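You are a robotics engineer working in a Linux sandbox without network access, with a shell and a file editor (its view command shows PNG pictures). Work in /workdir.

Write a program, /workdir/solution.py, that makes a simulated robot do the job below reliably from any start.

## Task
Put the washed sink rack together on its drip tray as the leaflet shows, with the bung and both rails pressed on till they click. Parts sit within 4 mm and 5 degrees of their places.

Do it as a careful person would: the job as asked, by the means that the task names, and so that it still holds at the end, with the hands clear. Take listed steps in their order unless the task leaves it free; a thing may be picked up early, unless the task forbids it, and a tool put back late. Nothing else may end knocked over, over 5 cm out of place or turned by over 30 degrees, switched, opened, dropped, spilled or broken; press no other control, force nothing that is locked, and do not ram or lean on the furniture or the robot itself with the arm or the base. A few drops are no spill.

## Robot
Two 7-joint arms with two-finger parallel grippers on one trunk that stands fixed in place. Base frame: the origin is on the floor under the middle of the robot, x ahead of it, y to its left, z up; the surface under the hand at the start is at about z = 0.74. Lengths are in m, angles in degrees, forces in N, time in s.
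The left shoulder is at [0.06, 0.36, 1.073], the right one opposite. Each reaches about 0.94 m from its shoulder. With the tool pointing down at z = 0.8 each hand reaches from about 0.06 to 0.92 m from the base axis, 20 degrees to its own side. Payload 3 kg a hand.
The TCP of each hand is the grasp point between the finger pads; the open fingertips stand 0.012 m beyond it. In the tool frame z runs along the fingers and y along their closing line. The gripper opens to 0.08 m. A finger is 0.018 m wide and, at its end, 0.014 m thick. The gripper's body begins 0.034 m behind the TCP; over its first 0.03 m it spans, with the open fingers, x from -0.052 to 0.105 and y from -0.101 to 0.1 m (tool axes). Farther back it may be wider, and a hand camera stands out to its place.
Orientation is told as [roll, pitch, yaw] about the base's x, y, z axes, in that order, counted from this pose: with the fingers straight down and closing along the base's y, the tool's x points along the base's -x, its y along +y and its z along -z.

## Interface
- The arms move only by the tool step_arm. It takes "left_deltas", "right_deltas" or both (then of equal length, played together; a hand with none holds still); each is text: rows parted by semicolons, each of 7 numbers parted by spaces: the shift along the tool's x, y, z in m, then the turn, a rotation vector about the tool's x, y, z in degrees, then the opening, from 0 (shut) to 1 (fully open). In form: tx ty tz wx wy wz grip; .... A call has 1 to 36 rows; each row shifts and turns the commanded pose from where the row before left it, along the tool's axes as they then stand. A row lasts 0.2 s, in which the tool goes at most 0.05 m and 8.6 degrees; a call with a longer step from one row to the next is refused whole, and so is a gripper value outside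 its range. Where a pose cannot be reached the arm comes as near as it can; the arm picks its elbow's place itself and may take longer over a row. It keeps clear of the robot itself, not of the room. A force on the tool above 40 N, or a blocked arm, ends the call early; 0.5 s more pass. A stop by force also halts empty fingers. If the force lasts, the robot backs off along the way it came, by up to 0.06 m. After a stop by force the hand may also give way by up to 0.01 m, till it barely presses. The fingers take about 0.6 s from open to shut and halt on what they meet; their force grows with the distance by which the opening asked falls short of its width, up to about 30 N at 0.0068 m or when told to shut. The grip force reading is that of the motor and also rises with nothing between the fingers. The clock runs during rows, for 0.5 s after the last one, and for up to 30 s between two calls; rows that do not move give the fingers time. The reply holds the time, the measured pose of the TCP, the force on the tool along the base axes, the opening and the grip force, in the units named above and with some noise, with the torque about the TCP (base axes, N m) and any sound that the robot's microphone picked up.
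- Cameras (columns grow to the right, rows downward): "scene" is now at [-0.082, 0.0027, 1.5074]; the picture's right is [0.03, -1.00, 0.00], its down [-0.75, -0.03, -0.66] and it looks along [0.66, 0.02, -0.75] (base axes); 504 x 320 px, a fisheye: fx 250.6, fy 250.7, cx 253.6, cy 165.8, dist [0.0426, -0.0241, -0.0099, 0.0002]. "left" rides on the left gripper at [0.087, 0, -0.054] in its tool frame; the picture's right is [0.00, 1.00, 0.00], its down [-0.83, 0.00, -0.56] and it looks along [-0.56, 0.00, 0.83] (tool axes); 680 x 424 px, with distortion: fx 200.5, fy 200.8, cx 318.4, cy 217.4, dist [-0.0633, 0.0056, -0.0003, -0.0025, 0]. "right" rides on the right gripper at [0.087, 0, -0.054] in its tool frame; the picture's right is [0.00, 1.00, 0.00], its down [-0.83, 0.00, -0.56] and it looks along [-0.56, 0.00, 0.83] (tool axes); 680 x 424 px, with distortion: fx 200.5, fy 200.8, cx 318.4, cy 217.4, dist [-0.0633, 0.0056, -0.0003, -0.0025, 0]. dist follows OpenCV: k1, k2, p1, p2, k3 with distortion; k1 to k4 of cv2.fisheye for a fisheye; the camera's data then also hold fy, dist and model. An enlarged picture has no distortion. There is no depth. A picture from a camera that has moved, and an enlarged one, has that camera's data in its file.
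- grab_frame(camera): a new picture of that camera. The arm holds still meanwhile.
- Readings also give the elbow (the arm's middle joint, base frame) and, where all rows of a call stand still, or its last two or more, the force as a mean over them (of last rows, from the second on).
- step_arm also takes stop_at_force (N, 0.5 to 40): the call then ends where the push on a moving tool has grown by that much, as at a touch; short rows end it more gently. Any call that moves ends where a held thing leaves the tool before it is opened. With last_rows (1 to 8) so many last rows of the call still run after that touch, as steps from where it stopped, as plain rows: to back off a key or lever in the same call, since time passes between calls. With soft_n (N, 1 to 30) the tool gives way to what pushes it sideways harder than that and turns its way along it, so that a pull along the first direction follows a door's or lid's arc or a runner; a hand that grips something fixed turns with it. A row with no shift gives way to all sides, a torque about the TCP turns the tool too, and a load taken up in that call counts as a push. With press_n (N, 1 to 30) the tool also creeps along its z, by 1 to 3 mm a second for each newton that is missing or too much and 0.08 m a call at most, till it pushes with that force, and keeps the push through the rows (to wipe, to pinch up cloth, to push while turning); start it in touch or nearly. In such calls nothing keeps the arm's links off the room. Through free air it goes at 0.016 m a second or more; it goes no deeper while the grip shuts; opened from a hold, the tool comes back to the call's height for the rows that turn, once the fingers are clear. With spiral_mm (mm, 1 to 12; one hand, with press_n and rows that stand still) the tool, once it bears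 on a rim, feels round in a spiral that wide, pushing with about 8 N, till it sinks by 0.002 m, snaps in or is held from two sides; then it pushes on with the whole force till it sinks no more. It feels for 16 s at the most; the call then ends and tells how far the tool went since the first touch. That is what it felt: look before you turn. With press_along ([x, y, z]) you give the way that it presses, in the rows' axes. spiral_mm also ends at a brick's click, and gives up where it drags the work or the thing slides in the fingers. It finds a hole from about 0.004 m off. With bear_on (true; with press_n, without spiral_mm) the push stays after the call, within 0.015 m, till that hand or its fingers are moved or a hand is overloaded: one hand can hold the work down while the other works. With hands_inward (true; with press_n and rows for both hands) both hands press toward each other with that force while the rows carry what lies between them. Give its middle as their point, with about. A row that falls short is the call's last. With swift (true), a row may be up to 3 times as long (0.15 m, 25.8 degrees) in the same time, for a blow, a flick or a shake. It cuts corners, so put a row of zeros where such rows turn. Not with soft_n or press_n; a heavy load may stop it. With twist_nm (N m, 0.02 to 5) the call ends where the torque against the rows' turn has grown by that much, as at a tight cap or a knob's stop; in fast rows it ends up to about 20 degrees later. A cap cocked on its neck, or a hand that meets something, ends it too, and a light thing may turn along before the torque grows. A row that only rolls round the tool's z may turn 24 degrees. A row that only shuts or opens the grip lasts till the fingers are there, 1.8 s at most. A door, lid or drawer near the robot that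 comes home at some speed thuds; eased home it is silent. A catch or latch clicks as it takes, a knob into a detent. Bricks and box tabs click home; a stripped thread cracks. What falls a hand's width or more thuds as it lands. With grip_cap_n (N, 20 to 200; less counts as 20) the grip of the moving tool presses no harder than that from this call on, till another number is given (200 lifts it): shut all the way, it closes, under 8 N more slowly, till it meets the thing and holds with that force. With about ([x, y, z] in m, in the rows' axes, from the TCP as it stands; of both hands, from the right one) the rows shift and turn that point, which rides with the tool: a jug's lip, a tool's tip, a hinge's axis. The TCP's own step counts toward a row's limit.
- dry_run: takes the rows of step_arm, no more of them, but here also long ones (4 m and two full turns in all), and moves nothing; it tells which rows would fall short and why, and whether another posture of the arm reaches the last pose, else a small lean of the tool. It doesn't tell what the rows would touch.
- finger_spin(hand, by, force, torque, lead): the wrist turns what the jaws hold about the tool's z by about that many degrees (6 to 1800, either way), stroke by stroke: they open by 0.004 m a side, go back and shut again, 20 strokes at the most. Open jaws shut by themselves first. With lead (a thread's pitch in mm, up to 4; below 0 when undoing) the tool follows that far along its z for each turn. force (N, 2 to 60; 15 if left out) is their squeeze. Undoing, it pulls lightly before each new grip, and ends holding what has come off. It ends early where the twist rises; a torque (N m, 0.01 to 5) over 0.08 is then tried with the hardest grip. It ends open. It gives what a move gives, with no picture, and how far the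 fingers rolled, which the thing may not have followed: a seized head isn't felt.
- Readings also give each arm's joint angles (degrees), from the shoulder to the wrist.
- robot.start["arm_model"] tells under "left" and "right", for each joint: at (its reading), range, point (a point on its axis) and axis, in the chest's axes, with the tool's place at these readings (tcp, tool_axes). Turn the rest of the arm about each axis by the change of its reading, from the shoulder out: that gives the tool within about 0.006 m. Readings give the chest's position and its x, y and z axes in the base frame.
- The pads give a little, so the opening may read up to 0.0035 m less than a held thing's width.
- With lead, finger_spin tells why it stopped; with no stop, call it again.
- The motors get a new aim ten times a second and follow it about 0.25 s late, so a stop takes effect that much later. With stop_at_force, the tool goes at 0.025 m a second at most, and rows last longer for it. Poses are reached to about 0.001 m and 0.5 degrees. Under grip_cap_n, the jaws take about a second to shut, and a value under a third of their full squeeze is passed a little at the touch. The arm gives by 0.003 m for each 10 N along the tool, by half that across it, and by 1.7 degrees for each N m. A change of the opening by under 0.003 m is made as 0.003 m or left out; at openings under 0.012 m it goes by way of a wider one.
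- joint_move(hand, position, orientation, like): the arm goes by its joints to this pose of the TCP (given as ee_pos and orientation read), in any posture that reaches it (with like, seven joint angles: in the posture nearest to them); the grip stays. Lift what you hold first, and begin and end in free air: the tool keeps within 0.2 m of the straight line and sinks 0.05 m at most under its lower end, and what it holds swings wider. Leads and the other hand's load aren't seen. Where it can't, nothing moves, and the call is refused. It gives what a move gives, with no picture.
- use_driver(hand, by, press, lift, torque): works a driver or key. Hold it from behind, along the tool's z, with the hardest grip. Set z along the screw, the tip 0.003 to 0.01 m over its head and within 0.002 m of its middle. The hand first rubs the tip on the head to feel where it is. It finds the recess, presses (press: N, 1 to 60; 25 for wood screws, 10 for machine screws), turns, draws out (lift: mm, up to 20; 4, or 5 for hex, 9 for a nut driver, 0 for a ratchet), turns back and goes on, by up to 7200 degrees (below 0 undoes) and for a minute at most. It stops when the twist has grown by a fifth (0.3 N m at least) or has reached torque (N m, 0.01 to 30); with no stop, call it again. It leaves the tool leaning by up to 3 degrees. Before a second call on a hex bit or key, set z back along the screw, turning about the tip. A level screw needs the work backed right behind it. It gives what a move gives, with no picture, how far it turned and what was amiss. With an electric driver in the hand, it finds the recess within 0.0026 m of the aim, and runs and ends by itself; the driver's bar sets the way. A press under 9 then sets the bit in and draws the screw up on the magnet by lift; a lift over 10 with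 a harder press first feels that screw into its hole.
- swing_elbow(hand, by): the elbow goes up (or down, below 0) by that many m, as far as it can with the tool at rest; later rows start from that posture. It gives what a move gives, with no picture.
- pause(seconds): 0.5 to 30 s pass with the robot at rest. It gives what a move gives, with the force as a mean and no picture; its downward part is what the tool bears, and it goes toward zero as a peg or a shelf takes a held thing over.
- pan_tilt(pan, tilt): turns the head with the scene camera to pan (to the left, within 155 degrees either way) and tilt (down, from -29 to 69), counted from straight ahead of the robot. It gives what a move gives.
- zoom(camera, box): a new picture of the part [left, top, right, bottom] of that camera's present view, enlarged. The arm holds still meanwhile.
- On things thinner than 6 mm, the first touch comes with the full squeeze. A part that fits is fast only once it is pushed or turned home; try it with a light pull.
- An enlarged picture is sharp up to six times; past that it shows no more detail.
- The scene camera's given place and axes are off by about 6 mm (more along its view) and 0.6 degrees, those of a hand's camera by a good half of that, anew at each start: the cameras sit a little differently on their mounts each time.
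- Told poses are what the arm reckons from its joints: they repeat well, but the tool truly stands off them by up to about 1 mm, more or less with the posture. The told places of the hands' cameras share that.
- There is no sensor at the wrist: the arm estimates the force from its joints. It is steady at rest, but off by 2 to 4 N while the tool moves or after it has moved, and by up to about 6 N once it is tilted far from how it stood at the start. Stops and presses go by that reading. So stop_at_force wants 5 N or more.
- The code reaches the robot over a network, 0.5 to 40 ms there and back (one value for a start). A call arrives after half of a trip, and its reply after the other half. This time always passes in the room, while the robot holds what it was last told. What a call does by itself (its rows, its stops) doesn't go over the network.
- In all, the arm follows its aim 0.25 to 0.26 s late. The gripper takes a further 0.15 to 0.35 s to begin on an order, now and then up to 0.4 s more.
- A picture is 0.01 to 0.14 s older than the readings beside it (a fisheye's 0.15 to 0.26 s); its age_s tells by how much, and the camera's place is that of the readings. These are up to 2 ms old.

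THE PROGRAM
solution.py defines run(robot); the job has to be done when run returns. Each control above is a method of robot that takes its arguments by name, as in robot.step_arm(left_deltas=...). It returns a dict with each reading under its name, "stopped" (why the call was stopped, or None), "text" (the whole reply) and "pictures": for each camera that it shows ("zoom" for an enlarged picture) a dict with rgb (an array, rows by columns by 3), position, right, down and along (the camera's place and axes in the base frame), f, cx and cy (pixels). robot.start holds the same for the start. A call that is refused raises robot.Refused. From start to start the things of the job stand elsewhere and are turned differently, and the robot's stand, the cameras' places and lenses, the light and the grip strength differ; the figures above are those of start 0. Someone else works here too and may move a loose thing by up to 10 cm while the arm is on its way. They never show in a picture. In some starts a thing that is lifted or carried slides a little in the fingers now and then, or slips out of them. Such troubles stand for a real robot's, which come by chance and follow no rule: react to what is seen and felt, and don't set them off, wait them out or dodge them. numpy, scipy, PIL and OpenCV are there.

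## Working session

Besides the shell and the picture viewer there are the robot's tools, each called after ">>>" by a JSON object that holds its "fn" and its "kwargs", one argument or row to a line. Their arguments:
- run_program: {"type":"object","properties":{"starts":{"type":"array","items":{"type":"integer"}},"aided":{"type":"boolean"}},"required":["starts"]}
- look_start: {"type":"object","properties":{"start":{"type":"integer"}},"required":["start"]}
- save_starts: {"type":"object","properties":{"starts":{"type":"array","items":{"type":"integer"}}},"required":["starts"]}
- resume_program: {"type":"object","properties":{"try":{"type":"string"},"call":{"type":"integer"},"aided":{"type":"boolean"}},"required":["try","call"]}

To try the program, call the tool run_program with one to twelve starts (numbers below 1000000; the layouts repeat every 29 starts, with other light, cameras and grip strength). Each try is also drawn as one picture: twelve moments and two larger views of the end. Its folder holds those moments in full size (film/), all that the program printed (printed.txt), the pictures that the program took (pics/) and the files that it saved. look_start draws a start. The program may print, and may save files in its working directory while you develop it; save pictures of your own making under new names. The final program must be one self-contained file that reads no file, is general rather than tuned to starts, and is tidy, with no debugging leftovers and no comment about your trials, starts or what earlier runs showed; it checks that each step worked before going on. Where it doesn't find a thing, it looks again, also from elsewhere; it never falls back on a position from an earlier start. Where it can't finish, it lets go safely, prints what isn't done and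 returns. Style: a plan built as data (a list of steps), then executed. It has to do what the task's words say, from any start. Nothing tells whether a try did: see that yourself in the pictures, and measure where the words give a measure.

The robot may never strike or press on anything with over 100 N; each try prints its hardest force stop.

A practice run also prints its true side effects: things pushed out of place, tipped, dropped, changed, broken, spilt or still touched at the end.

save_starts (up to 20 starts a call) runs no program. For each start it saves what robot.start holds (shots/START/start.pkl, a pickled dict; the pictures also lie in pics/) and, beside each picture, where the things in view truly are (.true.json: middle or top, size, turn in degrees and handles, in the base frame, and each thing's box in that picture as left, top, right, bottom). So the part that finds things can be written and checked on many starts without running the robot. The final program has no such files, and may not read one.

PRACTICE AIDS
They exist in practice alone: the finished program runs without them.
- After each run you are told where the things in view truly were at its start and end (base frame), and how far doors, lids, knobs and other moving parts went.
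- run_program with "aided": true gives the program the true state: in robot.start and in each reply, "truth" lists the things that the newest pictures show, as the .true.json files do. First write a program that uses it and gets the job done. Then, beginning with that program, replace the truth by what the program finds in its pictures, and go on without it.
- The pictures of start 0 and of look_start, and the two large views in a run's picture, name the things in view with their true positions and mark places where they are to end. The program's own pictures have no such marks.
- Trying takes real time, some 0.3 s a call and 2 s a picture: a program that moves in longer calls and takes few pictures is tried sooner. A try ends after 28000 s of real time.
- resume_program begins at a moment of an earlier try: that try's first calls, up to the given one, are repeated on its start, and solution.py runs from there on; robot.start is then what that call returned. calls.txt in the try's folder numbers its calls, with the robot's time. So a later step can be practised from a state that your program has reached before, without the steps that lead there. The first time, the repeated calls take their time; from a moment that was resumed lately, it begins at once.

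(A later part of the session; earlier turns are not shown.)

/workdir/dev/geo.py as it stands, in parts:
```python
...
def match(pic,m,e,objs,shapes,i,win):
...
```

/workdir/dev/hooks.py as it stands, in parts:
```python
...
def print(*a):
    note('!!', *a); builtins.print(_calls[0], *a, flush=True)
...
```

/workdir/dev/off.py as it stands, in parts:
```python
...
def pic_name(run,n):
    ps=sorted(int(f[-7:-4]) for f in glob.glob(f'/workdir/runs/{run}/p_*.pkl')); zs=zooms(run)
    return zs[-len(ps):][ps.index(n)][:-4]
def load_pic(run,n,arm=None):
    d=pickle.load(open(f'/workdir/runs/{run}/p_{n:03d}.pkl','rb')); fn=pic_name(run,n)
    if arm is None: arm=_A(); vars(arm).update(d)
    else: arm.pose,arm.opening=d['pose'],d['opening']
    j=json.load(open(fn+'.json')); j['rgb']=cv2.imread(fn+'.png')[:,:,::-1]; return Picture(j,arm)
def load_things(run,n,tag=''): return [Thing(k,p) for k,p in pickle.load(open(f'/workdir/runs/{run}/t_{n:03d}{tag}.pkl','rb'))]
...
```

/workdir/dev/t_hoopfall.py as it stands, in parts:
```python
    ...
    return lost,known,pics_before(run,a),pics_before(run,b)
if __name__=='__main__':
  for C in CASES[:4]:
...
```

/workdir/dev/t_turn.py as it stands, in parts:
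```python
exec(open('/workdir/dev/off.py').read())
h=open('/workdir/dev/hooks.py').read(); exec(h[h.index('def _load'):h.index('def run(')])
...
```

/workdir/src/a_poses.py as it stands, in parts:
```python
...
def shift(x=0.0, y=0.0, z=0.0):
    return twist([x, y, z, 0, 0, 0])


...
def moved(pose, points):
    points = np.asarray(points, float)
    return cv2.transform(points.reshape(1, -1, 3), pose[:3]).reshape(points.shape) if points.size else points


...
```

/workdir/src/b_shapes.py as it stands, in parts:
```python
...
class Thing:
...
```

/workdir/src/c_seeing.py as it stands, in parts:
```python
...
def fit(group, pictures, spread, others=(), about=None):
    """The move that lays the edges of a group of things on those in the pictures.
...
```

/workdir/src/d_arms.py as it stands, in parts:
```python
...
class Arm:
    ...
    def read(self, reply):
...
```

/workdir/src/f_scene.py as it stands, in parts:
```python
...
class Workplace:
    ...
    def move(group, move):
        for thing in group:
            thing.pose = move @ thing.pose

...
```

>>> {"fn": "run_program", "kwargs": {
  "starts": [128,133,122,123,141,131],
  "aided": true
}}

```text
start 128: the program ran to its end; ended at 1480 s after 664 calls; force stops 1, the hardest at 40 N; side effects: none; picture: runs/066_start128/film.png
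truly, at the start (base frame, m): rack end middle [0.776, -0.137, 0.77], turned -92.0 degrees; rack end middle [0.778, -0.183, 0.77], turned 89.0 degrees; rack rod middle [0.567, 0.453, 0.759], turned -177.0 degrees; rack rod middle [0.599, 0.455, 0.759], turned -177.0 degrees; rack rod middle [0.631, 0.456, 0.759], turned -177.0 degrees; rack rod middle [0.663, 0.458, 0.759], turned -177.0 degrees; rack rod middle [0.695, 0.459, 0.759], turned -177.0 degrees; rack rod middle [0.727, 0.461, 0.759], turned -177.0 degrees; rack rod middle [0.759, 0.462, 0.759], turned -177.0 degrees; plate hoop middle [0.917, -0.266, 0.778], turned -104.0 degrees; plate hoop middle [0.907, -0.305, 0.778], turned -104.0 degrees; chopstick holder middle [0.756, -0.247, 0.785], turned -83.0 degrees; cross divider middle [0.605, -0.291, 0.792], turned -49.0 degrees; drain bung middle [0.633, -0.159, 0.752], turned -64.0 degrees; clamp rail middle [0.549, 0.179, 0.747], turned 1.0 degrees; clamp rail middle [0.633, 0.097, 0.747], turned 0.0 degrees
truly, at the end (base frame, m): rack end middle [0.777, 0.018, 0.774], turned -90.0 degrees; rack end middle [0.776, 0.248, 0.774], turned 90.0 degrees; rack rod middle [0.854, 0.133, 0.788], turned 0.0 degrees; rack rod middle [0.829, 0.132, 0.788], turned 0.0 degrees; rack rod middle [0.803, 0.133, 0.788], turned 0.0 degrees; rack rod middle [0.777, 0.133, 0.788], turned 0.0 degrees; rack rod middle [0.751, 0.133, 0.788], turned 0.0 degrees; rack rod middle [0.725, 0.133, 0.788], turned 0.0 degrees; rack rod middle [0.699, 0.133, 0.788], turned 0.0 degrees; plate hoop middle [0.776, 0.018, 0.828], turned -90.0 degrees; plate hoop middle [0.776, 0.248, 0.828], turned -90.0 degrees; chopstick holder middle [0.822, -0.039, 0.789], turned -89.0 degrees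; cross divider middle [0.822, -0.039, 0.8], turned -90.0 degrees; drain bung middle [0.717, -0.04, 0.76], turned -86.0 degrees; clamp rail middle [0.776, 0.248, 0.801], turned 90.0 degrees; clamp rail middle [0.777, 0.018, 0.801], turned -90.0 degrees
34 bung: let fall on purpose
119 left end: let fall on purpose
189 rod 1: let fall on purpose
277 rod 4: let fall on purpose
364 rod 7: let fall on purpose
442 right rail: let fall on purpose
511 left hoop: let fall on purpose
607 holder: let fall on purpose
664 real 1535 placed 16

start 133: the program ran to its end; ended at 1339 s after 627 calls; force stops 0; side effects: none; picture: runs/066_start133/film.png
truly, at the start (base frame, m): rack end middle [0.781, -0.127, 0.77], turned -88.0 degrees; rack end middle [0.764, -0.177, 0.77], turned 94.0 degrees; rack rod middle [0.618, 0.476, 0.759], turned 180.0 degrees; rack rod middle [0.65, 0.476, 0.759], turned 180.0 degrees; rack rod middle [0.682, 0.476, 0.759], turned 180.0 degrees; rack rod middle [0.714, 0.475, 0.759], turned 180.0 degrees; rack rod middle [0.746, 0.475, 0.759], turned 180.0 degrees; rack rod middle [0.778, 0.475, 0.759], turned 180.0 degrees; rack rod middle [0.81, 0.475, 0.759], turned 180.0 degrees; plate hoop middle [0.891, -0.284, 0.778], turned -73.0 degrees; plate hoop middle [0.902, -0.322, 0.778], turned -73.0 degrees; chopstick holder middle [0.643, -0.258, 0.785], turned -106.0 degrees; cross divider middle [0.734, -0.286, 0.792], turned -82.0 degrees; drain bung middle [0.604, -0.15, 0.752], turned -98.0 degrees; clamp rail middle [0.613, 0.228, 0.747], turned 9.0 degrees; clamp rail middle [0.606, -0.005, 0.747], turned -15.0 degrees
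truly, at the end (base frame, m): rack end middle [0.776, 0.019, 0.774], turned -90.0 degrees; rack end middle [0.776, 0.25, 0.774], turned 90.0 degrees; rack rod middle [0.854, 0.136, 0.788], turned -180.0 degrees; rack rod middle [0.828, 0.135, 0.788], turned 0.0 degrees; rack rod middle [0.802, 0.135, 0.788], turned 0.0 degrees; rack rod middle [0.776, 0.135, 0.788], turned 0.0 degrees; rack rod middle [0.75, 0.135, 0.788], turned 0.0 degrees; rack rod middle [0.724, 0.135, 0.788], turned 0.0 degrees; rack rod middle [0.698, 0.135, 0.788], turned 0.0 degrees; plate hoop middle [0.775, 0.25, 0.828], turned -90.0 degrees; plate hoop middle [0.776, 0.019, 0.828], turned -90.0 degrees; chopstick holder middle [0.821, -0.037, 0.789], turned -90.0 degrees; cross divider middle [0.821, -0.037, 0.8], turned -90.0 degrees; drain bung middle [0.717, -0.037, 0.76], turned 75.0 degrees; clamp rail middle [0.776, 0.019, 0.801], turned 90.0 degrees; clamp rail middle [0.776, 0.25, 0.801], turned 90.0 degrees
35 bung: let fall on purpose
101 left end: let fall on purpose
158 rod 1: let fall on purpose
247 rod 4: let fall on purpose
334 rod 7: let fall on purpose
423 right rail: let fall on purpose
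477 left hoop: let fall on purpose
570 holder: let fall on purpose
627 real 1432 placed 16

start 122: the program ran to its end; ended at 1734 s after 725 calls; force stops 1, the hardest at 40 N; side effects: none; picture: runs/066_start122/film.png
truly, at the start (base frame, m): rack end middle [0.746, -0.122, 0.77], turned -95.0 degrees; rack end middle [0.814, -0.193, 0.77], turned 93.0 degrees; rack rod middle [0.714, 0.443, 0.759], turned 175.0 degrees; rack rod middle [0.746, 0.441, 0.759], turned 175.0 degrees; rack rod middle [0.778, 0.438, 0.759], turned 175.0 degrees; rack rod middle [0.81, 0.435, 0.759], turned 175.0 degrees; rack rod middle [0.842, 0.432, 0.759], turned 175.0 degrees; rack rod middle [0.874, 0.429, 0.759], turned 175.0 degrees; rack rod middle [0.905, 0.426, 0.759], turned 175.0 degrees; plate hoop middle [0.859, -0.292, 0.778], turned -114.0 degrees; plate hoop middle [0.843, -0.329, 0.778], turned -114.0 degrees; chopstick holder middle [0.696, -0.262, 0.785], turned -100.0 degrees; cross divider middle [0.624, -0.352, 0.792], turned -109.0 degrees; drain bung middle [0.605, -0.185, 0.752], turned -95.0 degrees; clamp rail middle [0.586, 0.258, 0.747], turned -13.0 degrees; clamp rail middle [0.579, 0.037, 0.747], turned 1.0 degrees
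truly, at the end (base frame, m): rack end middle [0.765, 0.015, 0.774], turned -92.0 degrees; rack end middle [0.771, 0.245, 0.774], turned 88.0 degrees; rack rod middle [0.845, 0.128, 0.788], turned -2.0 degrees; rack rod middle [0.82, 0.129, 0.788], turned -1.0 degrees; rack rod middle [0.794, 0.13, 0.788], turned -2.0 degrees; rack rod middle [0.768, 0.13, 0.788], turned -1.0 degrees; rack rod middle [0.742, 0.131, 0.788], turned -2.0 degrees; rack rod middle [0.716, 0.132, 0.788], turned -2.0 degrees; rack rod middle [0.69, 0.132, 0.788], turned -2.0 degrees; plate hoop middle [0.765, 0.015, 0.828], turned -91.0 degrees; plate hoop middle [0.772, 0.246, 0.828], turned -91.0 degrees; chopstick holder middle [0.808, -0.043, 0.789], turned 88.0 degrees; cross divider middle [0.809, -0.044, 0.8], turned -92.0 degrees; drain bung middle [0.703, -0.04, 0.761], turned -56.0 degrees; clamp rail middle [0.765, 0.015, 0.801], turned -92.0 degrees; clamp rail middle [0.771, 0.245, 0.801], turned 89.0 degrees
35 bung: let fall on purpose
115 left end: let fall on purpose
184 rod 1: let fall on purpose
273 rod 4: let fall on purpose
363 rod 7: let fall on purpose
441 right rail: let fall on purpose
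476 right rail: no hand can get at the rail
496 right rail: no hand can get at the rail
516 right rail: no hand can get at the rail
553 left hoop: let fall on purpose
655 holder: let fall on purpose
725 real 1756 placed 16

start 123: the program ran to its end; ended at 1796 s after 793 calls; force stops 0; side effects: none; picture: runs/066_start123/film.png
truly, at the start (base frame, m): rack end middle [0.751, -0.122, 0.77], turned -95.0 degrees; rack end middle [0.793, -0.185, 0.77], turned 96.0 degrees; rack rod middle [0.693, 0.48, 0.759], turned 179.0 degrees; rack rod middle [0.725, 0.479, 0.759], turned 179.0 degrees; rack rod middle [0.757, 0.479, 0.759], turned 179.0 degrees; rack rod middle [0.789, 0.478, 0.759], turned 179.0 degrees; rack rod middle [0.821, 0.477, 0.759], turned 179.0 degrees; rack rod middle [0.853, 0.477, 0.759], turned 179.0 degrees; rack rod middle [0.885, 0.476, 0.759], turned 179.0 degrees; plate hoop middle [0.86, -0.298, 0.778], turned -103.0 degrees; plate hoop middle [0.851, -0.337, 0.778], turned -103.0 degrees; chopstick holder middle [0.729, -0.259, 0.785], turned -87.0 degrees; cross divider middle [0.608, -0.303, 0.792], turned -108.0 degrees; drain bung middle [0.647, -0.229, 0.752], turned -69.0 degrees; clamp rail middle [0.587, 0.231, 0.747], turned 16.0 degrees; clamp rail middle [0.581, -0.019, 0.747], turned -15.0 degrees
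truly, at the end (base frame, m): rack end middle [0.776, 0.017, 0.774], turned -90.0 degrees; rack end middle [0.776, 0.247, 0.774], turned 90.0 degrees; rack rod middle [0.854, 0.132, 0.788], turned 0.0 degrees; rack rod middle [0.828, 0.132, 0.788], turned 0.0 degrees; rack rod middle [0.802, 0.132, 0.788], turned 0.0 degrees; rack rod middle [0.776, 0.131, 0.788], turned 0.0 degrees; rack rod middle [0.75, 0.131, 0.788], turned 0.0 degrees; rack rod middle [0.724, 0.132, 0.788], turned 0.0 degrees; rack rod middle [0.698, 0.131, 0.788], turned 0.0 degrees; plate hoop middle [0.776, 0.017, 0.828], turned -90.0 degrees; plate hoop middle [0.776, 0.247, 0.828], turned 90.0 degrees; chopstick holder middle [0.822, -0.039, 0.789], turned 90.0 degrees; cross divider middle [0.823, -0.039, 0.8], turned -90.0 degrees; drain bung middle [0.717, -0.04, 0.76], turned -59.0 degrees; clamp rail middle [0.776, 0.017, 0.801], turned -90.0 degrees; clamp rail middle [0.776, 0.247, 0.801], turned 90.0 degrees
35 bung: let fall on purpose
69 bung: the right arm was stopped: stopped in row 15 (right hand): the held thing left the tool; the commanded pose is now the measured one
89 bung: no hand can get at the bung
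168 left end: let fall on purpose
238 rod 1: let fall on purpose
324 rod 4: let fall on purpose
414 rod 7: let fall on purpose
513 right rail: let fall on purpose
584 right rail: the right rail does not click
636 left hoop: let fall on purpose
737 holder: let fall on purpose
793 real 1819 placed 16

start 141: the program ran to its end; ended at 1347 s after 643 calls; force stops 0; side effects: none; picture: runs/066_start141/film.png
truly, at the start (base frame, m): rack end middle [0.819, -0.118, 0.77], turned -94.0 degrees; rack end middle [0.777, -0.185, 0.77], turned 93.0 degrees; rack rod middle [0.667, 0.44, 0.759], turned 177.0 degrees; rack rod middle [0.699, 0.438, 0.759], turned 177.0 degrees; rack rod middle [0.73, 0.436, 0.759], turned 177.0 degrees; rack rod middle [0.762, 0.434, 0.759], turned 177.0 degrees; rack rod middle [0.794, 0.433, 0.759], turned 177.0 degrees; rack rod middle [0.826, 0.431, 0.759], turned 177.0 degrees; rack rod middle [0.858, 0.429, 0.759], turned 177.0 degrees; plate hoop middle [0.9, -0.281, 0.778], turned -114.0 degrees; plate hoop middle [0.884, -0.317, 0.778], turned -114.0 degrees; chopstick holder middle [0.66, -0.252, 0.785], turned -91.0 degrees; cross divider middle [0.745, -0.352, 0.792], turned -116.0 degrees; drain bung middle [0.592, -0.177, 0.752], turned -80.0 degrees; clamp rail middle [0.575, 0.232, 0.747], turned 17.0 degrees; clamp rail middle [0.596, -0.035, 0.747], turned 17.0 degrees
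truly, at the end (base frame, m): rack end middle [0.783, 0.017, 0.774], turned -89.0 degrees; rack end middle [0.78, 0.248, 0.774], turned 91.0 degrees; rack rod middle [0.86, 0.132, 0.788], turned -179.0 degrees; rack rod middle [0.834, 0.133, 0.788], turned 1.0 degrees; rack rod middle [0.808, 0.133, 0.788], turned 1.0 degrees; rack rod middle [0.781, 0.132, 0.788], turned 1.0 degrees; rack rod middle [0.756, 0.131, 0.788], turned 1.0 degrees; rack rod middle [0.73, 0.131, 0.788], turned 1.0 degrees; rack rod middle [0.704, 0.131, 0.788], turned 1.0 degrees; plate hoop middle [0.783, 0.017, 0.828], turned -89.0 degrees; plate hoop middle [0.78, 0.248, 0.828], turned -90.0 degrees; chopstick holder middle [0.829, -0.039, 0.789], turned -89.0 degrees; cross divider middle [0.83, -0.039, 0.8], turned -88.0 degrees; drain bung middle [0.723, -0.04, 0.759], turned -85.0 degrees; clamp rail middle [0.783, 0.017, 0.801], turned 91.0 degrees; clamp rail middle [0.78, 0.248, 0.801], turned 91.0 degrees
35 bung: let fall on purpose
105 left end: let fall on purpose
174 rod 1: let fall on purpose
260 rod 4: let fall on purpose
347 rod 7: let fall on purpose
433 right rail: let fall on purpose
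484 left hoop: let fall on purpose
585 holder: let fall on purpose
643 real 1433 placed 16

start 131: the program ran to its end; ended at 2060 s after 876 calls; force stops 0; side effects: none; picture: runs/066_start131/film.png
truly, at the start (base frame, m): rack end middle [0.78, -0.136, 0.77], turned -89.0 degrees; rack end middle [0.827, -0.183, 0.77], turned 90.0 degrees; rack rod middle [0.702, 0.488, 0.759], turned 160.0 degrees; rack rod middle [0.732, 0.477, 0.759], turned 160.0 degrees; rack rod middle [0.762, 0.466, 0.759], turned 160.0 degrees; rack rod middle [0.792, 0.456, 0.759], turned 160.0 degrees; rack rod middle [0.822, 0.445, 0.759], turned 160.0 degrees; rack rod middle [0.853, 0.434, 0.759], turned 160.0 degrees; rack rod middle [0.883, 0.423, 0.759], turned 160.0 degrees; plate hoop middle [0.881, -0.295, 0.778], turned -83.0 degrees; plate hoop middle [0.886, -0.335, 0.778], turned -83.0 degrees; chopstick holder middle [0.661, -0.238, 0.785], turned -82.0 degrees; cross divider middle [0.705, -0.323, 0.792], turned -93.0 degrees; drain bung middle [0.569, -0.186, 0.752], turned -83.0 degrees; clamp rail middle [0.571, 0.222, 0.747], turned 10.0 degrees; clamp rail middle [0.597, -0.018, 0.747], turned 22.0 degrees
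truly, at the end (base frame, m): rack end middle [0.778, 0.019, 0.774], turned -90.0 degrees; rack end middle [0.776, 0.248, 0.774], turned 90.0 degrees; rack rod middle [0.855, 0.133, 0.788], turned 0.0 degrees; rack rod middle [0.829, 0.133, 0.788], turned 1.0 degrees; rack rod middle [0.803, 0.133, 0.788], turned 1.0 degrees; rack rod middle [0.777, 0.133, 0.788], turned 1.0 degrees; rack rod middle [0.751, 0.133, 0.788], turned 1.0 degrees; rack rod middle [0.725, 0.133, 0.788], turned 1.0 degrees; rack rod middle [0.699, 0.132, 0.788], turned -179.0 degrees; plate hoop middle [0.88, -0.298, 0.778], turned -83.0 degrees; plate hoop middle [0.886, -0.335, 0.778], turned -83.0 degrees; chopstick holder middle [0.661, -0.238, 0.785], turned -82.0 degrees; cross divider middle [0.705, -0.323, 0.792], turned -93.0 degrees; drain bung middle [0.718, -0.039, 0.759], turned -107.0 degrees; clamp rail middle [0.778, 0.019, 0.801], turned 90.0 degrees; clamp rail middle [0.776, 0.248, 0.801], turned 90.0 degrees
35 bung: let fall on purpose
115 left end: let fall on purpose
174 rod 1: let fall on purpose
260 rod 4: let fall on purpose
348 rod 7: let fall on purpose
381 rod 7: no hand can get at the rod
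424 rod 7: no hand can get at the rod
488 right rail: let fall on purpose
533 left hoop: the right arm was stopped: stopped in row 8 (right hand): the held thing left the tool; the commanded pose is now the measured one
785 left hoop: the hoop does not stay where it is seen
876 vel(arm, pose)
    ~~~~~~~~~~~^^^^^^^^^^^
  File "solution.py", line 1459, in travel
    arm.go(start, end, target, pace=25 if self.load else 40)
    ~~~~~~^^^^^^^^^^^^^^^^^^^^^^^^^^^^^^^^^^^^^^^^^^^^^^^^^^
  File "solution.py", line 990, in go
    self.glide(poses[1:])
    ~~~~~~~~~~^^^^^^^^^^^
  File "solution.py", line 2268, in _drop_glide
    _glide(arm, poses)
    ~~~~~~^^^^^^^^^^^^
  File "solution.py", line 994, in glide
    reply = self.follow(poses + poses[-1:] * 2)
  File "solution.py", line 2289, in _limited
    if time.time() - _t_begin > MAX_REAL: raise RuntimeError('test limit')
                                          ^^^^^^^^^^^^^^^^^^^^^^^^^^^^^^^^
RuntimeError: test limit

876 real 2102 placed 12
```

```bash
cd /workdir; for s in 128 122; do grep -B4 -A3 "force on the tool passed" runs/066_start$s/notes.txt | cut -c1-170; echo; done; awk '$1>=520 && $1<=640' runs/066_start131/notes.txt | grep -v "sees\|offer" | cut -c1-170
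```

```text
524 rack [1.8 0.7 0.4] 0.17 [777.3  98.2] 0.72 407
524 after [ 0.9  0.4  0.2 -0.   0.  -0. ] 0.9 228
524 == left hoop
524 take hoop right 1.6 [ 1.1  0.  61.2] [  7.2   2.  -15.9   0. ] [  0.2   0.1 -16.    0. ]
529 support [ 0.5  0.1  0.2 -0.  -0.  -0. ] 0.94 83
529 before take [-0.  0. -0. -0. -0.  0.] 0.78 129
532 gripped 5.5 [ 1.  -0.2 -1.2  0.1  0.2 -0. ] [-0.2  0.8 -0.5]
533 STOPPED stopped in row 8 (right hand): the held thing left the tool; the commanded pose is now the measured one
533 !! left hoop: the right arm was stopped: stopped in row 8 (right hand): the held thing left the tool; the commanded pose is now the measured one
535 LOST hoop [ 881.2 -294.9  744. ]
541   back 0.31 425
547 rack [-0.5 -0.   0.1] 0.03 [776.8  98.2] 0.62 628
547   fallen hoop [ 880.6 -299.6  788.8] [-0.   0.1  1. ] [42. 38. 37. 34. 34. 34.] 0.37
553   fallen hoop [ 880.3 -298.   789.3] [-0.   0.1  1. ] [66. 62. 59. 57. 54. 51.] 0.42
553 take hoop right 1.6 [ 1.1  0.  61.2] [  6.3   8.5 -15.    0. ] [  0.3   0.1 -16.    0. ]
558 before take [-0.3 -0.3  0.   0.  -0.  -0.2] 0.37 150
558 LOST hoop [ 879.8 -294.1  756. ]
564   back 0.46 469
570 rack [-0.1  0.1  0.2] 0.07 [776.7  98.3] 0.64 566
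570   fallen hoop [ 880.3 -298.2  788.7] [0.  0.1 1. ] [42. 39. 36. 36. 35. 35.] 0.35
576   fallen hoop [ 880.5 -297.9  789.3] [-0.   0.1  1. ] [66. 62. 60. 57. 55. 53.] 0.45
576 take hoop right 1.6 [ 1.1  0.  61.2] [  6.3   8.4 -14.9   0. ] [  0.3   0.1 -16.    0. ]
581 before take [-0.6 -0.6  0.   0.  -0.  -0.2] 0.36 153
581 LOST hoop [ 879.9 -294.1  756. ]
587   back 0.45 474
593 rack [-0.1 -0.2  0.1] 0.03 [776.5  98.1] 0.63 566
593   fallen hoop [ 880.4 -298.3  788.7] [-0.   0.1  1. ] [43. 39. 36. 34. 30. 30.] 0.37
599   fallen hoop [ 880.1 -297.8  789.2] [-0.   0.1  1. ] [66. 62. 59. 57. 56. 52.] 0.39
599 take hoop right 1.6 [ 1.1  0.  61.2] [  6.2   8.5 -15.    0. ] [  0.4   0.1 -16.    0. ]
604 before take [-0.1 -0.5  0.   0.  -0.  -0.1] 0.35 154
604 LOST hoop [ 879.6 -294.   755.9]
610   back 0.43 480
616 rack [0.2 0.2 0.1] -0.08 [776.7  98.3] 0.61 582
616   fallen hoop [ 880.2 -298.3  788.8] [0.  0.1 1. ] [43. 39. 37. 36. 36. 31.] 0.37
622   fallen hoop [ 880.3 -298.   789.3] [0.  0.1 1. ] [66. 63. 59. 59. 56. 54.] 0.44
622 take hoop right 1.6 [-9.4  0.  61. ] [ 6.7  7.5 -7.3  0. ] [ 0.3  0.  -8.   0. ]
627 before take [ 0.6 -0.4  0.1 -0.  -0.  -0.2] 0.38 153
627 LOST hoop [ 879.9 -294.1  756. ]
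633   back 0.45 467
639 rack [-0.2 -0.3  0.1] 0.01 [776.5  98. ] 0.63 576
639   fallen hoop [ 880.1 -298.3  788.7] [0.  0.1 1. ] [42. 39. 37. 35. 34. 32.] 0.36
```

```bash
cd /workdir; cat > dev/t_sunk.py <<'E'
exec(open('/workdir/dev/off.py').read())
import os
def case(run,n):
    ns=sorted(int(f[-7:-4]) for f in glob.glob(f'/workdir/runs/{run}/p_*.pkl')); i=ns.index(n)
    pics=[load_pic(run,k) for k in ns[i-2:i+1]]; th=load_things(run,n); return pics,th[-1],th[:-1]
def cases(runs):
    for f in runs:
        L=open(f'/workdir/runs/{f}/notes.txt').read().split('\n')
        for i,l in enumerate(L):
            m=re.match(r'(\d+) +fallen (\w+) ',l)
            if m:
                nxt=[x for x in L[i+1:i+4] if 'flips' not in x]
                if nxt and re.match(r'\d+ (take|!!|drag|make|slide|==)',nxt[0]): yield f,int(m[1])
if __name__=='__main__':
  for run,n in cases(sys.argv[1:]):
    if run=='066_start131' and n>600: continue
    pics,thing,known=case(run,n); out=[]
    for depth in (0,4,8,12):
        lead=shift(z=-depth); sp=np.array([1.5,1.5,1.5,1.5,1.5,1.5]) if depth else np.array([1,1,.5,.5,.5,1])
        f=fit([Thing(thing.kind,lead@thing.pose)],pics,sp,known,shift(*thing.middle))
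        out.append('%.2f/%d(%.0f)'%(f.support,f.count,(moved(f.move@lead,thing.middle)-thing.middle)[2]))
    print(run,n,thing.kind,*out,flush=True)
E
python3 dev/t_sunk.py 066_start131 066_start123 066_start122 066_start128 2>&1 | tail -50; grep -h "STOPPED\|hardest" runs/066_start128/notes.txt runs/066_start122/notes.txt | cut -c1-200; for s in 128 122; do grep -B1 -m1 "hardest at" runs/066_start$s/replies.txt | cut -c1-200;  grep -m1 "hardest at" runs/066_start$s/replies.txt | grep -o "stops so far.*"; done
```

```text
066_start131 49 bung 0.59/229(0) 0.57/227(0) 0.33/233(-5) 0.30/226(-10)
066_start131 130 end 0.79/880(-0) 0.78/878(-0) 0.77/878(-0) 0.46/891(-4)
066_start131 188 rod 0.48/522(-0) 0.43/499(-3) 0.40/474(-7) 0.41/465(-13)
066_start131 274 rod 0.58/564(-0) 0.59/565(-1) 0.45/506(-7) 0.55/440(-12)
066_start131 362 rod 0.51/565(0) 0.50/566(-1) 0.45/549(-6) 0.41/548(-7)
066_start131 381 rod 0.44/566(-0) 0.46/566(-1) 0.44/566(-7) 0.44/564(-12)
066_start131 424 rod 0.48/567(0) 0.49/567(-3) 0.45/566(-10) 0.44/566(-12)
066_start131 502 rail 0.79/758(-0) 0.79/758(-0) 0.78/758(-1) 0.70/758(-2)
066_start131 553 hoop 0.48/470(0) 0.53/417(-6) 0.70/391(-11) 0.70/391(-11)
066_start131 576 hoop 0.47/463(0) 0.53/413(-6) 0.69/388(-11) 0.70/388(-12)
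066_start131 599 hoop 0.44/474(0) 0.57/406(-9) 0.64/386(-11) 0.65/386(-11)
066_start123 49 bung 0.57/206(0) 0.54/205(-0) 0.30/196(-5) 0.31/205(-11)
066_start123 89 bung 0.76/270(0) 0.76/269(0) 0.37/266(-5) 0.34/264(-12)
066_start123 183 end 0.82/1104(0) 0.82/1104(-0) 0.82/1104(-0) 0.28/1106(-12)
066_start123 252 rod 0.50/567(0) 0.46/539(-3) 0.44/495(-7) 0.43/468(-11)
066_start123 338 rod 0.57/558(-0) 0.55/551(-1) 0.44/499(-4) 0.45/289(-13)
066_start123 428 rod 0.49/567(0) 0.40/566(-3) 0.42/566(-7) 0.42/566(-10)
066_start123 527 rail 0.78/697(0) 0.78/701(-0) 0.77/701(-0) 0.45/687(-5)
066_start123 658 hoop 0.37/550(0) 0.37/547(-2) 0.41/549(-7) 0.40/546(-13)
066_start123 751 holder 0.61/684(-0) 0.60/684(-0) 0.30/690(-7) 0.28/713(-12)
066_start122 49 bung 0.66/279(0) 0.65/278(-0) 0.56/278(-1) 0.38/279(-12)
066_start122 130 end 0.81/1107(0) 0.81/1107(-0) 0.81/1107(-0) 0.28/1104(-11)
066_start122 198 rod 0.61/498(0) 0.60/500(-0) 0.50/507(-6) 0.42/409(-13)
066_start122 287 rod 0.47/561(0) 0.44/489(-4) 0.37/476(-5) 0.45/207(-12)
066_start122 377 rod 0.49/521(0) 0.46/521(-1) 0.39/472(-8) 0.33/459(-12)
066_start122 457 rail 0.78/826(0) 0.77/826(-0) 0.77/826(-0) 0.37/804(-10)
066_start122 476 rail 0.70/819(0) 0.70/819(0) 0.68/817(0) 0.35/799(-9)
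066_start122 496 rail 0.79/818(0) 0.81/816(-0) 0.80/815(-0) 0.36/798(-10)
066_start122 516 rail 0.71/855(-0) 0.83/791(-0) 0.82/791(-1) 0.33/795(-7)
066_start122 669 holder 0.69/490(0) 0.69/488(-0) 0.52/450(-2) 0.42/489(-12)
066_start128 50 bung 0.67/272(0) 0.68/271(-0) 0.63/271(-0) 0.32/258(-12)
066_start128 134 end 0.79/1103(0) 0.79/1102(-0) 0.79/1102(-0) 0.31/1030(-12)
066_start128 203 rod 0.53/565(0) 0.53/565(-0) 0.45/452(-9) 0.45/433(-11)
066_start128 291 rod 0.58/563(0) 0.56/528(-6) 0.57/515(-7) 0.58/443(-12)
066_start128 378 rod 0.44/564(1) 0.52/564(-4) 0.50/562(-5) 0.46/481(-13)
066_start128 456 rail 0.74/898(-0) 0.74/898(-0) 0.74/898(-0) 0.48/896(-4)
066_start128 473 rail 0.82/892(-0) 0.82/895(-0) 0.81/897(-0) 0.45/881(-6)
066_start128 531 hoop 0.47/560(0) 0.47/560(-0) 0.45/493(-9) 0.41/460(-11)
066_start128 621 holder 0.60/712(-0) 0.61/712(-0) 0.34/749(-5) 0.32/701(-12)
67 step_arm {'right_deltas': '29 rows', 'stop_at_force': 28}
   t: 167.3 left_ee_pos: [0.4805, 0.4703, 1.0194] left_orientation: [0.0, -0.1, -0.1] left_force: [2.1, 0.3, 0.0] left_moment: [0.15, 0.14, 0.03] left_opening: 0.03 left_grip_force: 0.0 left_joint ang
stops so far: 1, the hardest at 40 N stopped in row 14 (right hand): the force on the tool passed its limit at 40 N (the readings are from after the stop); the commanded pose is now the measured one
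79 step_arm {'right_deltas': '29 rows', 'stop_at_force': 28}
   t: 208.1 left_ee_pos: [0.4797, 0.4703, 1.0202] left_orientation: [-0.1, 0.0, 0.0] left_force: [-1.4, -1.1, 1.4] left_moment: [0.03, 0.06, 0.17] left_opening: 0.0219 left_grip_force: 0.1 left_joint 
stops so far: 1, the hardest at 40 N stopped in row 14 (right hand): the force on the tool passed its limit at 40 N (the readings are from after the stop); the commanded pose is now the measured one
```

```bash
cd /workdir; awk '$1>=49 && $1<=90' runs/066_start128/notes.txt | grep -v "sees\|offer" | cut -c1-150; awk '$1>=62 && $1<=82' runs/066_start128/track.txt | cut -c1-170; awk '$1>=49 && $1<=80' runs/066_start122/notes.txt | grep -v "sees\|offer" | cut -c1-150;  awk '$1>=62 && $1<=70' runs/066_start122/track.txt | cut -c1-170
```

```text
50   fallen bung [ 663.2 -112.7  752.4] [-0.  0.  1.] [105.  86.  84.  78.  83. -11.] 0.65
50 take bung right 1.1 [-0.6 -0.2 22.5] [138.3  -3.   -5.    0. ] [90. -8.  0.  0.]
55 before take [ 0.2 -0.3  0.  -0.   0.   0. ] 0.9 47
58 gripped 25.2 [-0.9  0.1  0.4  0.3 -0.3 -0.1] [-0.2  1.7  1.2]
61 in hand [-0.7  0.1  0.3 -0.7  1.8 -0. ] 0.82 54
61 rack [ 0.  -0.6  0.6] 0.15 [774.6  99.3] 0.8 199
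61 base [-0. -0.  0.] 0.0 0.81 198
66 down [0.5 0.3 6.7] [2.  1.2 2.4]
67    heard: snap
67 pressed [ 0.8  0.5 -0.4] 1
71 rack [ 0.7 -1.3  0.8] 0.06 [775.2  98.1] 0.81 94
71 after [-0.1  0.3  0.2 -0.   0.  -0. ] 0.9 85
71 == right end
71 make room holder 5.73 2.66 0.02
71 take holder right 0.0 [-0.  0. 77.] [ 6.8 -0.  -0.   0. ] [ 6.8 -0.  -0.   0. ]
76 before take [-0.6  0.   0.1  0.   0.  -0.1] 0.65 251
79 gripped 49.6 [-0.  -0.4  0.2  0.2 -0.  -0.2] [1.4 0.4 0.8]
82 in hand [ 0.4  0.3 -0.4 -0.2 -0.4  0.1] 0.8 221
85 down [1.  0.1 0.1] [1.8 1.5 5.1]
88 take end right 2.7 [-26.   0.  45.] [-1.6 -0.  -0.   0. ] [ 0.2  0.  -0.   0. ]
62 right [ 0.1 -1.3  1. ] [-1.1  0.9 -0.4] [0.3 0.2 0.3] 25.2 [1.2 1.2 0.5] {} False
63 right [  0.   0. -18.] [-1.   0.6 -0.2] [0.3 0.2 0.3] 25.2 [1.4 1.5 1.1] {'stop_at_force': 10} False
64 right [ 1.  -0.6  0.2] [-0.2  0.7 -0.6] [-0.2  0.1 -0.2] 25.2 [0.8 0.6 0.8] {} False
65 right [ 0.2 -0.7  0.6] [ 0.2 -0.6  0.4] [0.3 0.2 0.3] 25.2 [0.8 1.  0.5] {} False
66 right [  0.    0.  -13.7] [0.6 0.2 8.7] [0.3 0.2 0.3] 25.2 [2.  1.2 2.4] {'stop_at_force': 8} True
67 right [  0.   0. -29.] [ 0.9  0.4 21.9] [0.4 0.2 0.3] 25.2 [0.8 2.1 2.2] {'stop_at_force': 28} True
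68 right [0. 0. 0.] [0. 0. 0.] [ 0.  0. -0.] 25.2 [1.3 2.2 1.6] {} False
69 right [0. 0. 0.] [ 0.  -0.1  0. ] [ 0.  0. -0.] 30.0 [1.1 2.  1.3] {} False
70 right [-0.2  2.4 24.9] [ 0.  -0.4  0. ] [-0. -0. -0.] 30.0 [ 0.8  1.1 -0.2] {} False
72 right [  42.1 -212.4  152.2] [-0.5  0.1 -0. ] [-0.2 -0.   0.2] 79.9 [1.1 0.5 0.6] {} False
74 right [ -2.4   0.6 -79.7] [ 0.4  0.2 -0.6] [-0.2 -0.   0.1] 79.9 [0.8 1.  1.3] {} False
77 right [  0.7  -0.1 -25. ] [ 0.1 -0.4 -0.4] [-0.2 -0.   0.2] 59.9 [ 1.1  0.7 -0.5] {} False
78 right [  0.  -0. -25.] [ 0.1 -0.4 -0.3] [-0.2  0.1  0.2] 59.9 [1.4 0.5 0.8] {'stop_at_force': 12} False
79 right [0. 0. 0.] [ 0.1 -0.4 -0.2] [-0.2 -0.   0.2] 49.6 [1.4 0.4 0.8] {} False
80 right [ 0.  0. 20.] [ 0.2 -0.2 -0.9] [-0.2 -0.   0.2] 49.6 [ 0.8 -0.5 -0.1] {} False
81 right [ -76.  -183.9    9.8] [ 0.6 -0.7 -0.2] [-0.2 -0.  -0.2] 49.6 [ 0.8  1.9 -0.2] {} False
49   fallen bung [ 620.8 -160.6  753.2] [ 0. -0. -1.] [ 89. 104.  84.  86.] 0.63
49 take bung left 2.1 [ 0.   0.  -3.5] [-185.1    0.    -0.2    0. ] [-135.9 -166.9  -67.5    0. ]
56 before take [ 1.1  0.5  0.1 -0.   0.   0. ] 0.76 90
59 gripped 16.9 [-0.2  0.2 -0.3 -0.2 -0.1  0. ] [-1.7 -0.5  4. ]
60 meeting [ 650.     3.5  980.  -120.   -90.    -0.     0. ] [650.  -22.5 980.   30.   90.    0.   -0. ]
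62 in hand [ 0.8  0.1 -0.4 -1.4 -0.7  0. ] 0.58 34
66 gripped 24.9 [-0.6  0.7  0.5 -0.2  0.2 -0.4] [-5.7  0.5 -0.4]
73 in hand [-0.1  0.1 -2.  -0.6 -1.1 -0. ] 0.79 55
73 rack [ 0.3 -0.8  0.7] 0.16 [774.6  99.1] 0.79 202
73 base [-0. -0.  0.] 0.0 0.79 203
78 down [0.6 0.7 6.5] [0.  0.4 2.2]
79    heard: snap
79 pressed [1.1 0.6 0.5] 1
63 right [173.8 357.7 -38.1] [0.7 0.2 0.3] [ 0.  -0.2  0.1] 79.8 [-3.6  1.4 -1.7] {} False
64 right [-1.3 65.  -1.7] [ 0.6  0.3 -0.3] [ 0.  -0.3  0.3] 34.4 [-3.8  1.2 -1. ] {} False
65 right [-0.4 25.  -0.6] [ 0.7  0.2 -0.6] [ 0.  -0.3  0.3] 34.4 [-4.3  1.4 -2.2] {'stop_at_force': 12} False
66 right [0. 0. 0.] [0.1 0.5 0.9] [ 0.1 -0.4  0.3] 24.9 [-5.7  0.5 -0.4] {} False
67 left [0. 0. 0.] [ 0.8 -0.3  0. ] [-0.  0. -0.] 21.9 [ 4.2 -4.8 -1.7] {} False
68 left [ 0. 70.  0.] [ 0.5 -0.3 -0.7] [-0.  0. -0.] 21.9 [ 3.3 -4.5 -1.6] {} False
69 left [-170.   396.5   40. ] [ 2.5  0.4 -1.5] [-0.1  0.   0. ] 21.9 [-0.9 -0.3  2.7] {} False
70 left [-2.5 -0.4  1.5] [-0.4 -0.4  0. ] [-0.1  0.   0. ] 21.9 [-0.5 -0.9  2.3] {} False
```

```bash
cd /workdir; awk '$1>=441 && $1<=540' runs/066_start122/notes.txt | grep -v "sees\|offer" | cut -c1-150; echo; awk '$1>=348 && $1<=450' runs/066_start131/notes.txt | grep -v "sees\|offer" | cut -c1-150; python3 - <<'E'
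import cv2,numpy as np
fs=['066_start122/o_457.jpg','066_start122/o_476.jpg','066_start122/o_496.jpg','066_start122/o_516.jpg','066_start131/o_362.jpg','066_start131/o_381.jpg']
ims=[cv2.resize(cv2.imread('/workdir/runs/'+f),(510,318)) for f in fs]
cv2.imwrite('/tmp/m.png',np.vstack([np.hstack(ims[:3]),np.hstack(ims[3:])]))
E
```

```text
441 !! right rail: let fall on purpose
443 LOST rail [777.2  20.8 794. ]
451 rack [-0.9 -1.6  0.6] -0.02 [776.   99.1] 0.63 2161
451   fallen rail [761.6 -11.5 764.5] [-0.  0.  1.] [74. 63. 64. 55. 55. 60.] 0.73
457   fallen rail [761.6 -11.4 764.6] [-0.  0.  1.] [76. 65. 70. 54. 67. 58.] 0.78
457 drag rail [759.4  -8.9 771.6] [-50.   0.   0.] 0.5 right [90.  0. -0.  0.]
464 LOST rail [711.5 -11.4 757.6]
470 rack [-7.7 -0.9  0.7] -1.74 [768.3  98.3] 0.65 2659
470   fallen rail [725.  -11.3 764.1] [ 0. -0.  1.] [73. 74. 73. 65. 55. 58.] 0.71
476   fallen rail [724.7 -11.1 764.6] [-0.  0.  1.] [75. 75. 67. 64. 62. 53.] 0.67
476 !! right rail: no hand can get at the rail
477 drag rail [722.5  -8.6 771.6] [-25.   0.   0.] 0.37 right [90.  0. -0.  0.]
484 LOST rail [699.6 -11.  757.6]
490 rack [-0.2 -0.   0.7] -0.02 [768.   98.3] 0.67 2694
490   fallen rail [702.1 -10.7 765.1] [0. 0. 1.] [72. 78. 66. 65. 68. 64.] 0.73
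496   fallen rail [702.2 -10.6 764.9] [0. 0. 1.] [87. 86. 77. 69. 70. 60.] 0.78
496 !! right rail: no hand can get at the rail
497 drag rail [699.7 -12.7 772. ] [-21.7 -12.5   0. ] 2.34 right [ 90.   0. -15.   0.]
504 LOST rail [680.5 -23.2 757.9]
510 rack [-2.5 -2.3  0.5] -0.33 [765.6  95.9] 0.69 2672
510   fallen rail [682.  -15.6 765.2] [ 0. -0.  1.] [63. 77. 53. 52. 55. 48.] 0.77
516   fallen rail [682.2 -15.4 765.4] [ 0.  -0.1  1. ] [74. 80. 61. 64. 54. 73.] 0.66
516 !! right rail: no hand can get at the rail
517 take rail left 3.0 [31.5 -0.  17.9] [ 4.   4.4 -6.9  0. ] [-1.8 -0.3 -8.   0. ]
524 before take [-1.1 -1.2 -0.2  0.  -0.   0. ] 0.83 235
527 gripped 23.4 [ 1.5 -0.6  0.6  0.3  0.5 -0.1] [-2.  -2.3  0.8]
531 in hand [-0.2  0.9 -0.2  0.1 -0.1  0.5] 0.76 150
531 rack [-0.1 -0.1  1.2] 0.05 [766.4  97.5] 0.67 328
531 base [ 0.1  0.  -0.1] 0.03 0.7 103
534 down [ 0.6 -0.6  1.3] [-2.5 -0.3  5.6]
535    heard: snap
535 pressed [ 1.4 -1.4 -0.4] 1
539 rack [ 3.  -1.8 -0.1] 0.24 [769.   95.7] 0.61 274
539 after [-0.9  0.8  0.6 -0.  -0.2 -0.2] 0.83 236
539 == left hoop
539 take hoop right 0.8 [-0.6  0.  61. ] [156.2  -3.2  -7.3   0. ] [178.5  -0.2  -8.    0. ]

348 !! rod 7: let fall on purpose
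350 LOST rod [808.8 287.1 759. ]
356 rack [-0.2  0.1  0.1] 0.2 [774.5  98.6] 0.69 1862
356   fallen rod [830.  285.5 745.4] [ 0.  -0.9 -0.3] [80. 75. 72. 70. 69. 67.] 0.52
362   fallen rod [830.7 285.6 745.6] [-0.   0.9 -0.5] [81. 74. 74. 71. 71. 66.] 0.51
362 drag rod [828.1 283.9 750.2] [-43.3  25.    0. ] 3.84 left [-90.  -0.   0.   0.]
369 LOST rod [787.4 310.6 745.6]
375 rack [ 0.1 -0.   0.2] -0.0 [774.6  98.6] 0.71 1825
375   fallen rod [785.2 301.2 745.8] [-0.  0.  1.] [80. 80. 74. 73. 72. 72.] 0.52
381   fallen rod [785.1 302.  745.2] [-0.  -1.  -0.3] [82. 81. 74. 74. 74. 74.] 0.43
381 !! rod 7: no hand can get at the rod
382 make room rail 25.0 25.0 1.18
382 take rail right 1.2 [-0.  0. 16.] [100.2   0.    0.   -0. ] [100.2   0.    0.   -0. ]
385 UNWOUND left [-5.5, -16.1, -9.1, 144.0, -3.1, 52.0, -12.5] [-0.3 -0.1  0.4 -0.1 -0.  -0.2]
391 before take [-0.9 -0.1  0.3  0.  -0.  -0. ] 0.93 228
394 gripped 23.2 [ 1.1 -0.5 -0.4  0.1 -0.  -0.2] [1.1 0.3 1.2]
398 in hand [ 0.4  0.1 -0.7 -0.  -0.1  0.2] 0.95 115
401 down [ 0.4 -0.7  0.5] [0.9 1.1 1.9]
404 drag rod [787.7 303.8 749.8] [-50.   0.   0.] 0.01 left [-90.  -0.   0.   0.]
412 LOST rod [735.1 302.  745.2]
418 rack [-0.   0.1  0.2] -0.04 [774.6  98.7] 0.72 1890
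418   fallen rod [736.2 301.3 745.8] [-0.   1.   0.2] [81. 80. 74. 74. 74. 72.] 0.51
424   fallen rod [736.1 300.6 746.2] [-0.  -0.9  0.4] [83. 82. 76. 76. 74. 73.] 0.46
424 !! rod 7: no hand can get at the rod
425 take rod left 9.7 [-81.1   0.    7.9] [-3.1 -0.4 -8.   0. ] [-92.2  -8.4 -31.8   0. ]
430   slide [ 1.6 -0.1 -0. ]
430 before take [-1.3  0.8 -0.1 -0.  -0.   0.3] 0.62 200
433 gripped 8.8 [-0.2  0.2 -0.2 -0.  -0.  -0.1] [-1.6  1.5  1.8]
436   slide [-0.   0.2 -0. ]
436 in hand [ 0.6  0.4  0.  -0.1 -0.   0.2] 0.74 50
436 rack [ 0.4 -0.3  0.4] -0.05 [774.9  98.3] 0.75 322
436 base [-0.1  0.1  0.1] -0.02 0.79 256
441 down [-0.  -0.   0.9] [-4.4  3.2  6.9]
445 rack [-0.4  0.5  0.9] -0.1 [774.5  98.7] 0.76 283
445 after [ 0.6 -0.   0.4 -0.   0.   0. ] 0.8 117
445 == left rail
445 slide 3.73 1.27 [-9.3 23.2 -0. ]
```

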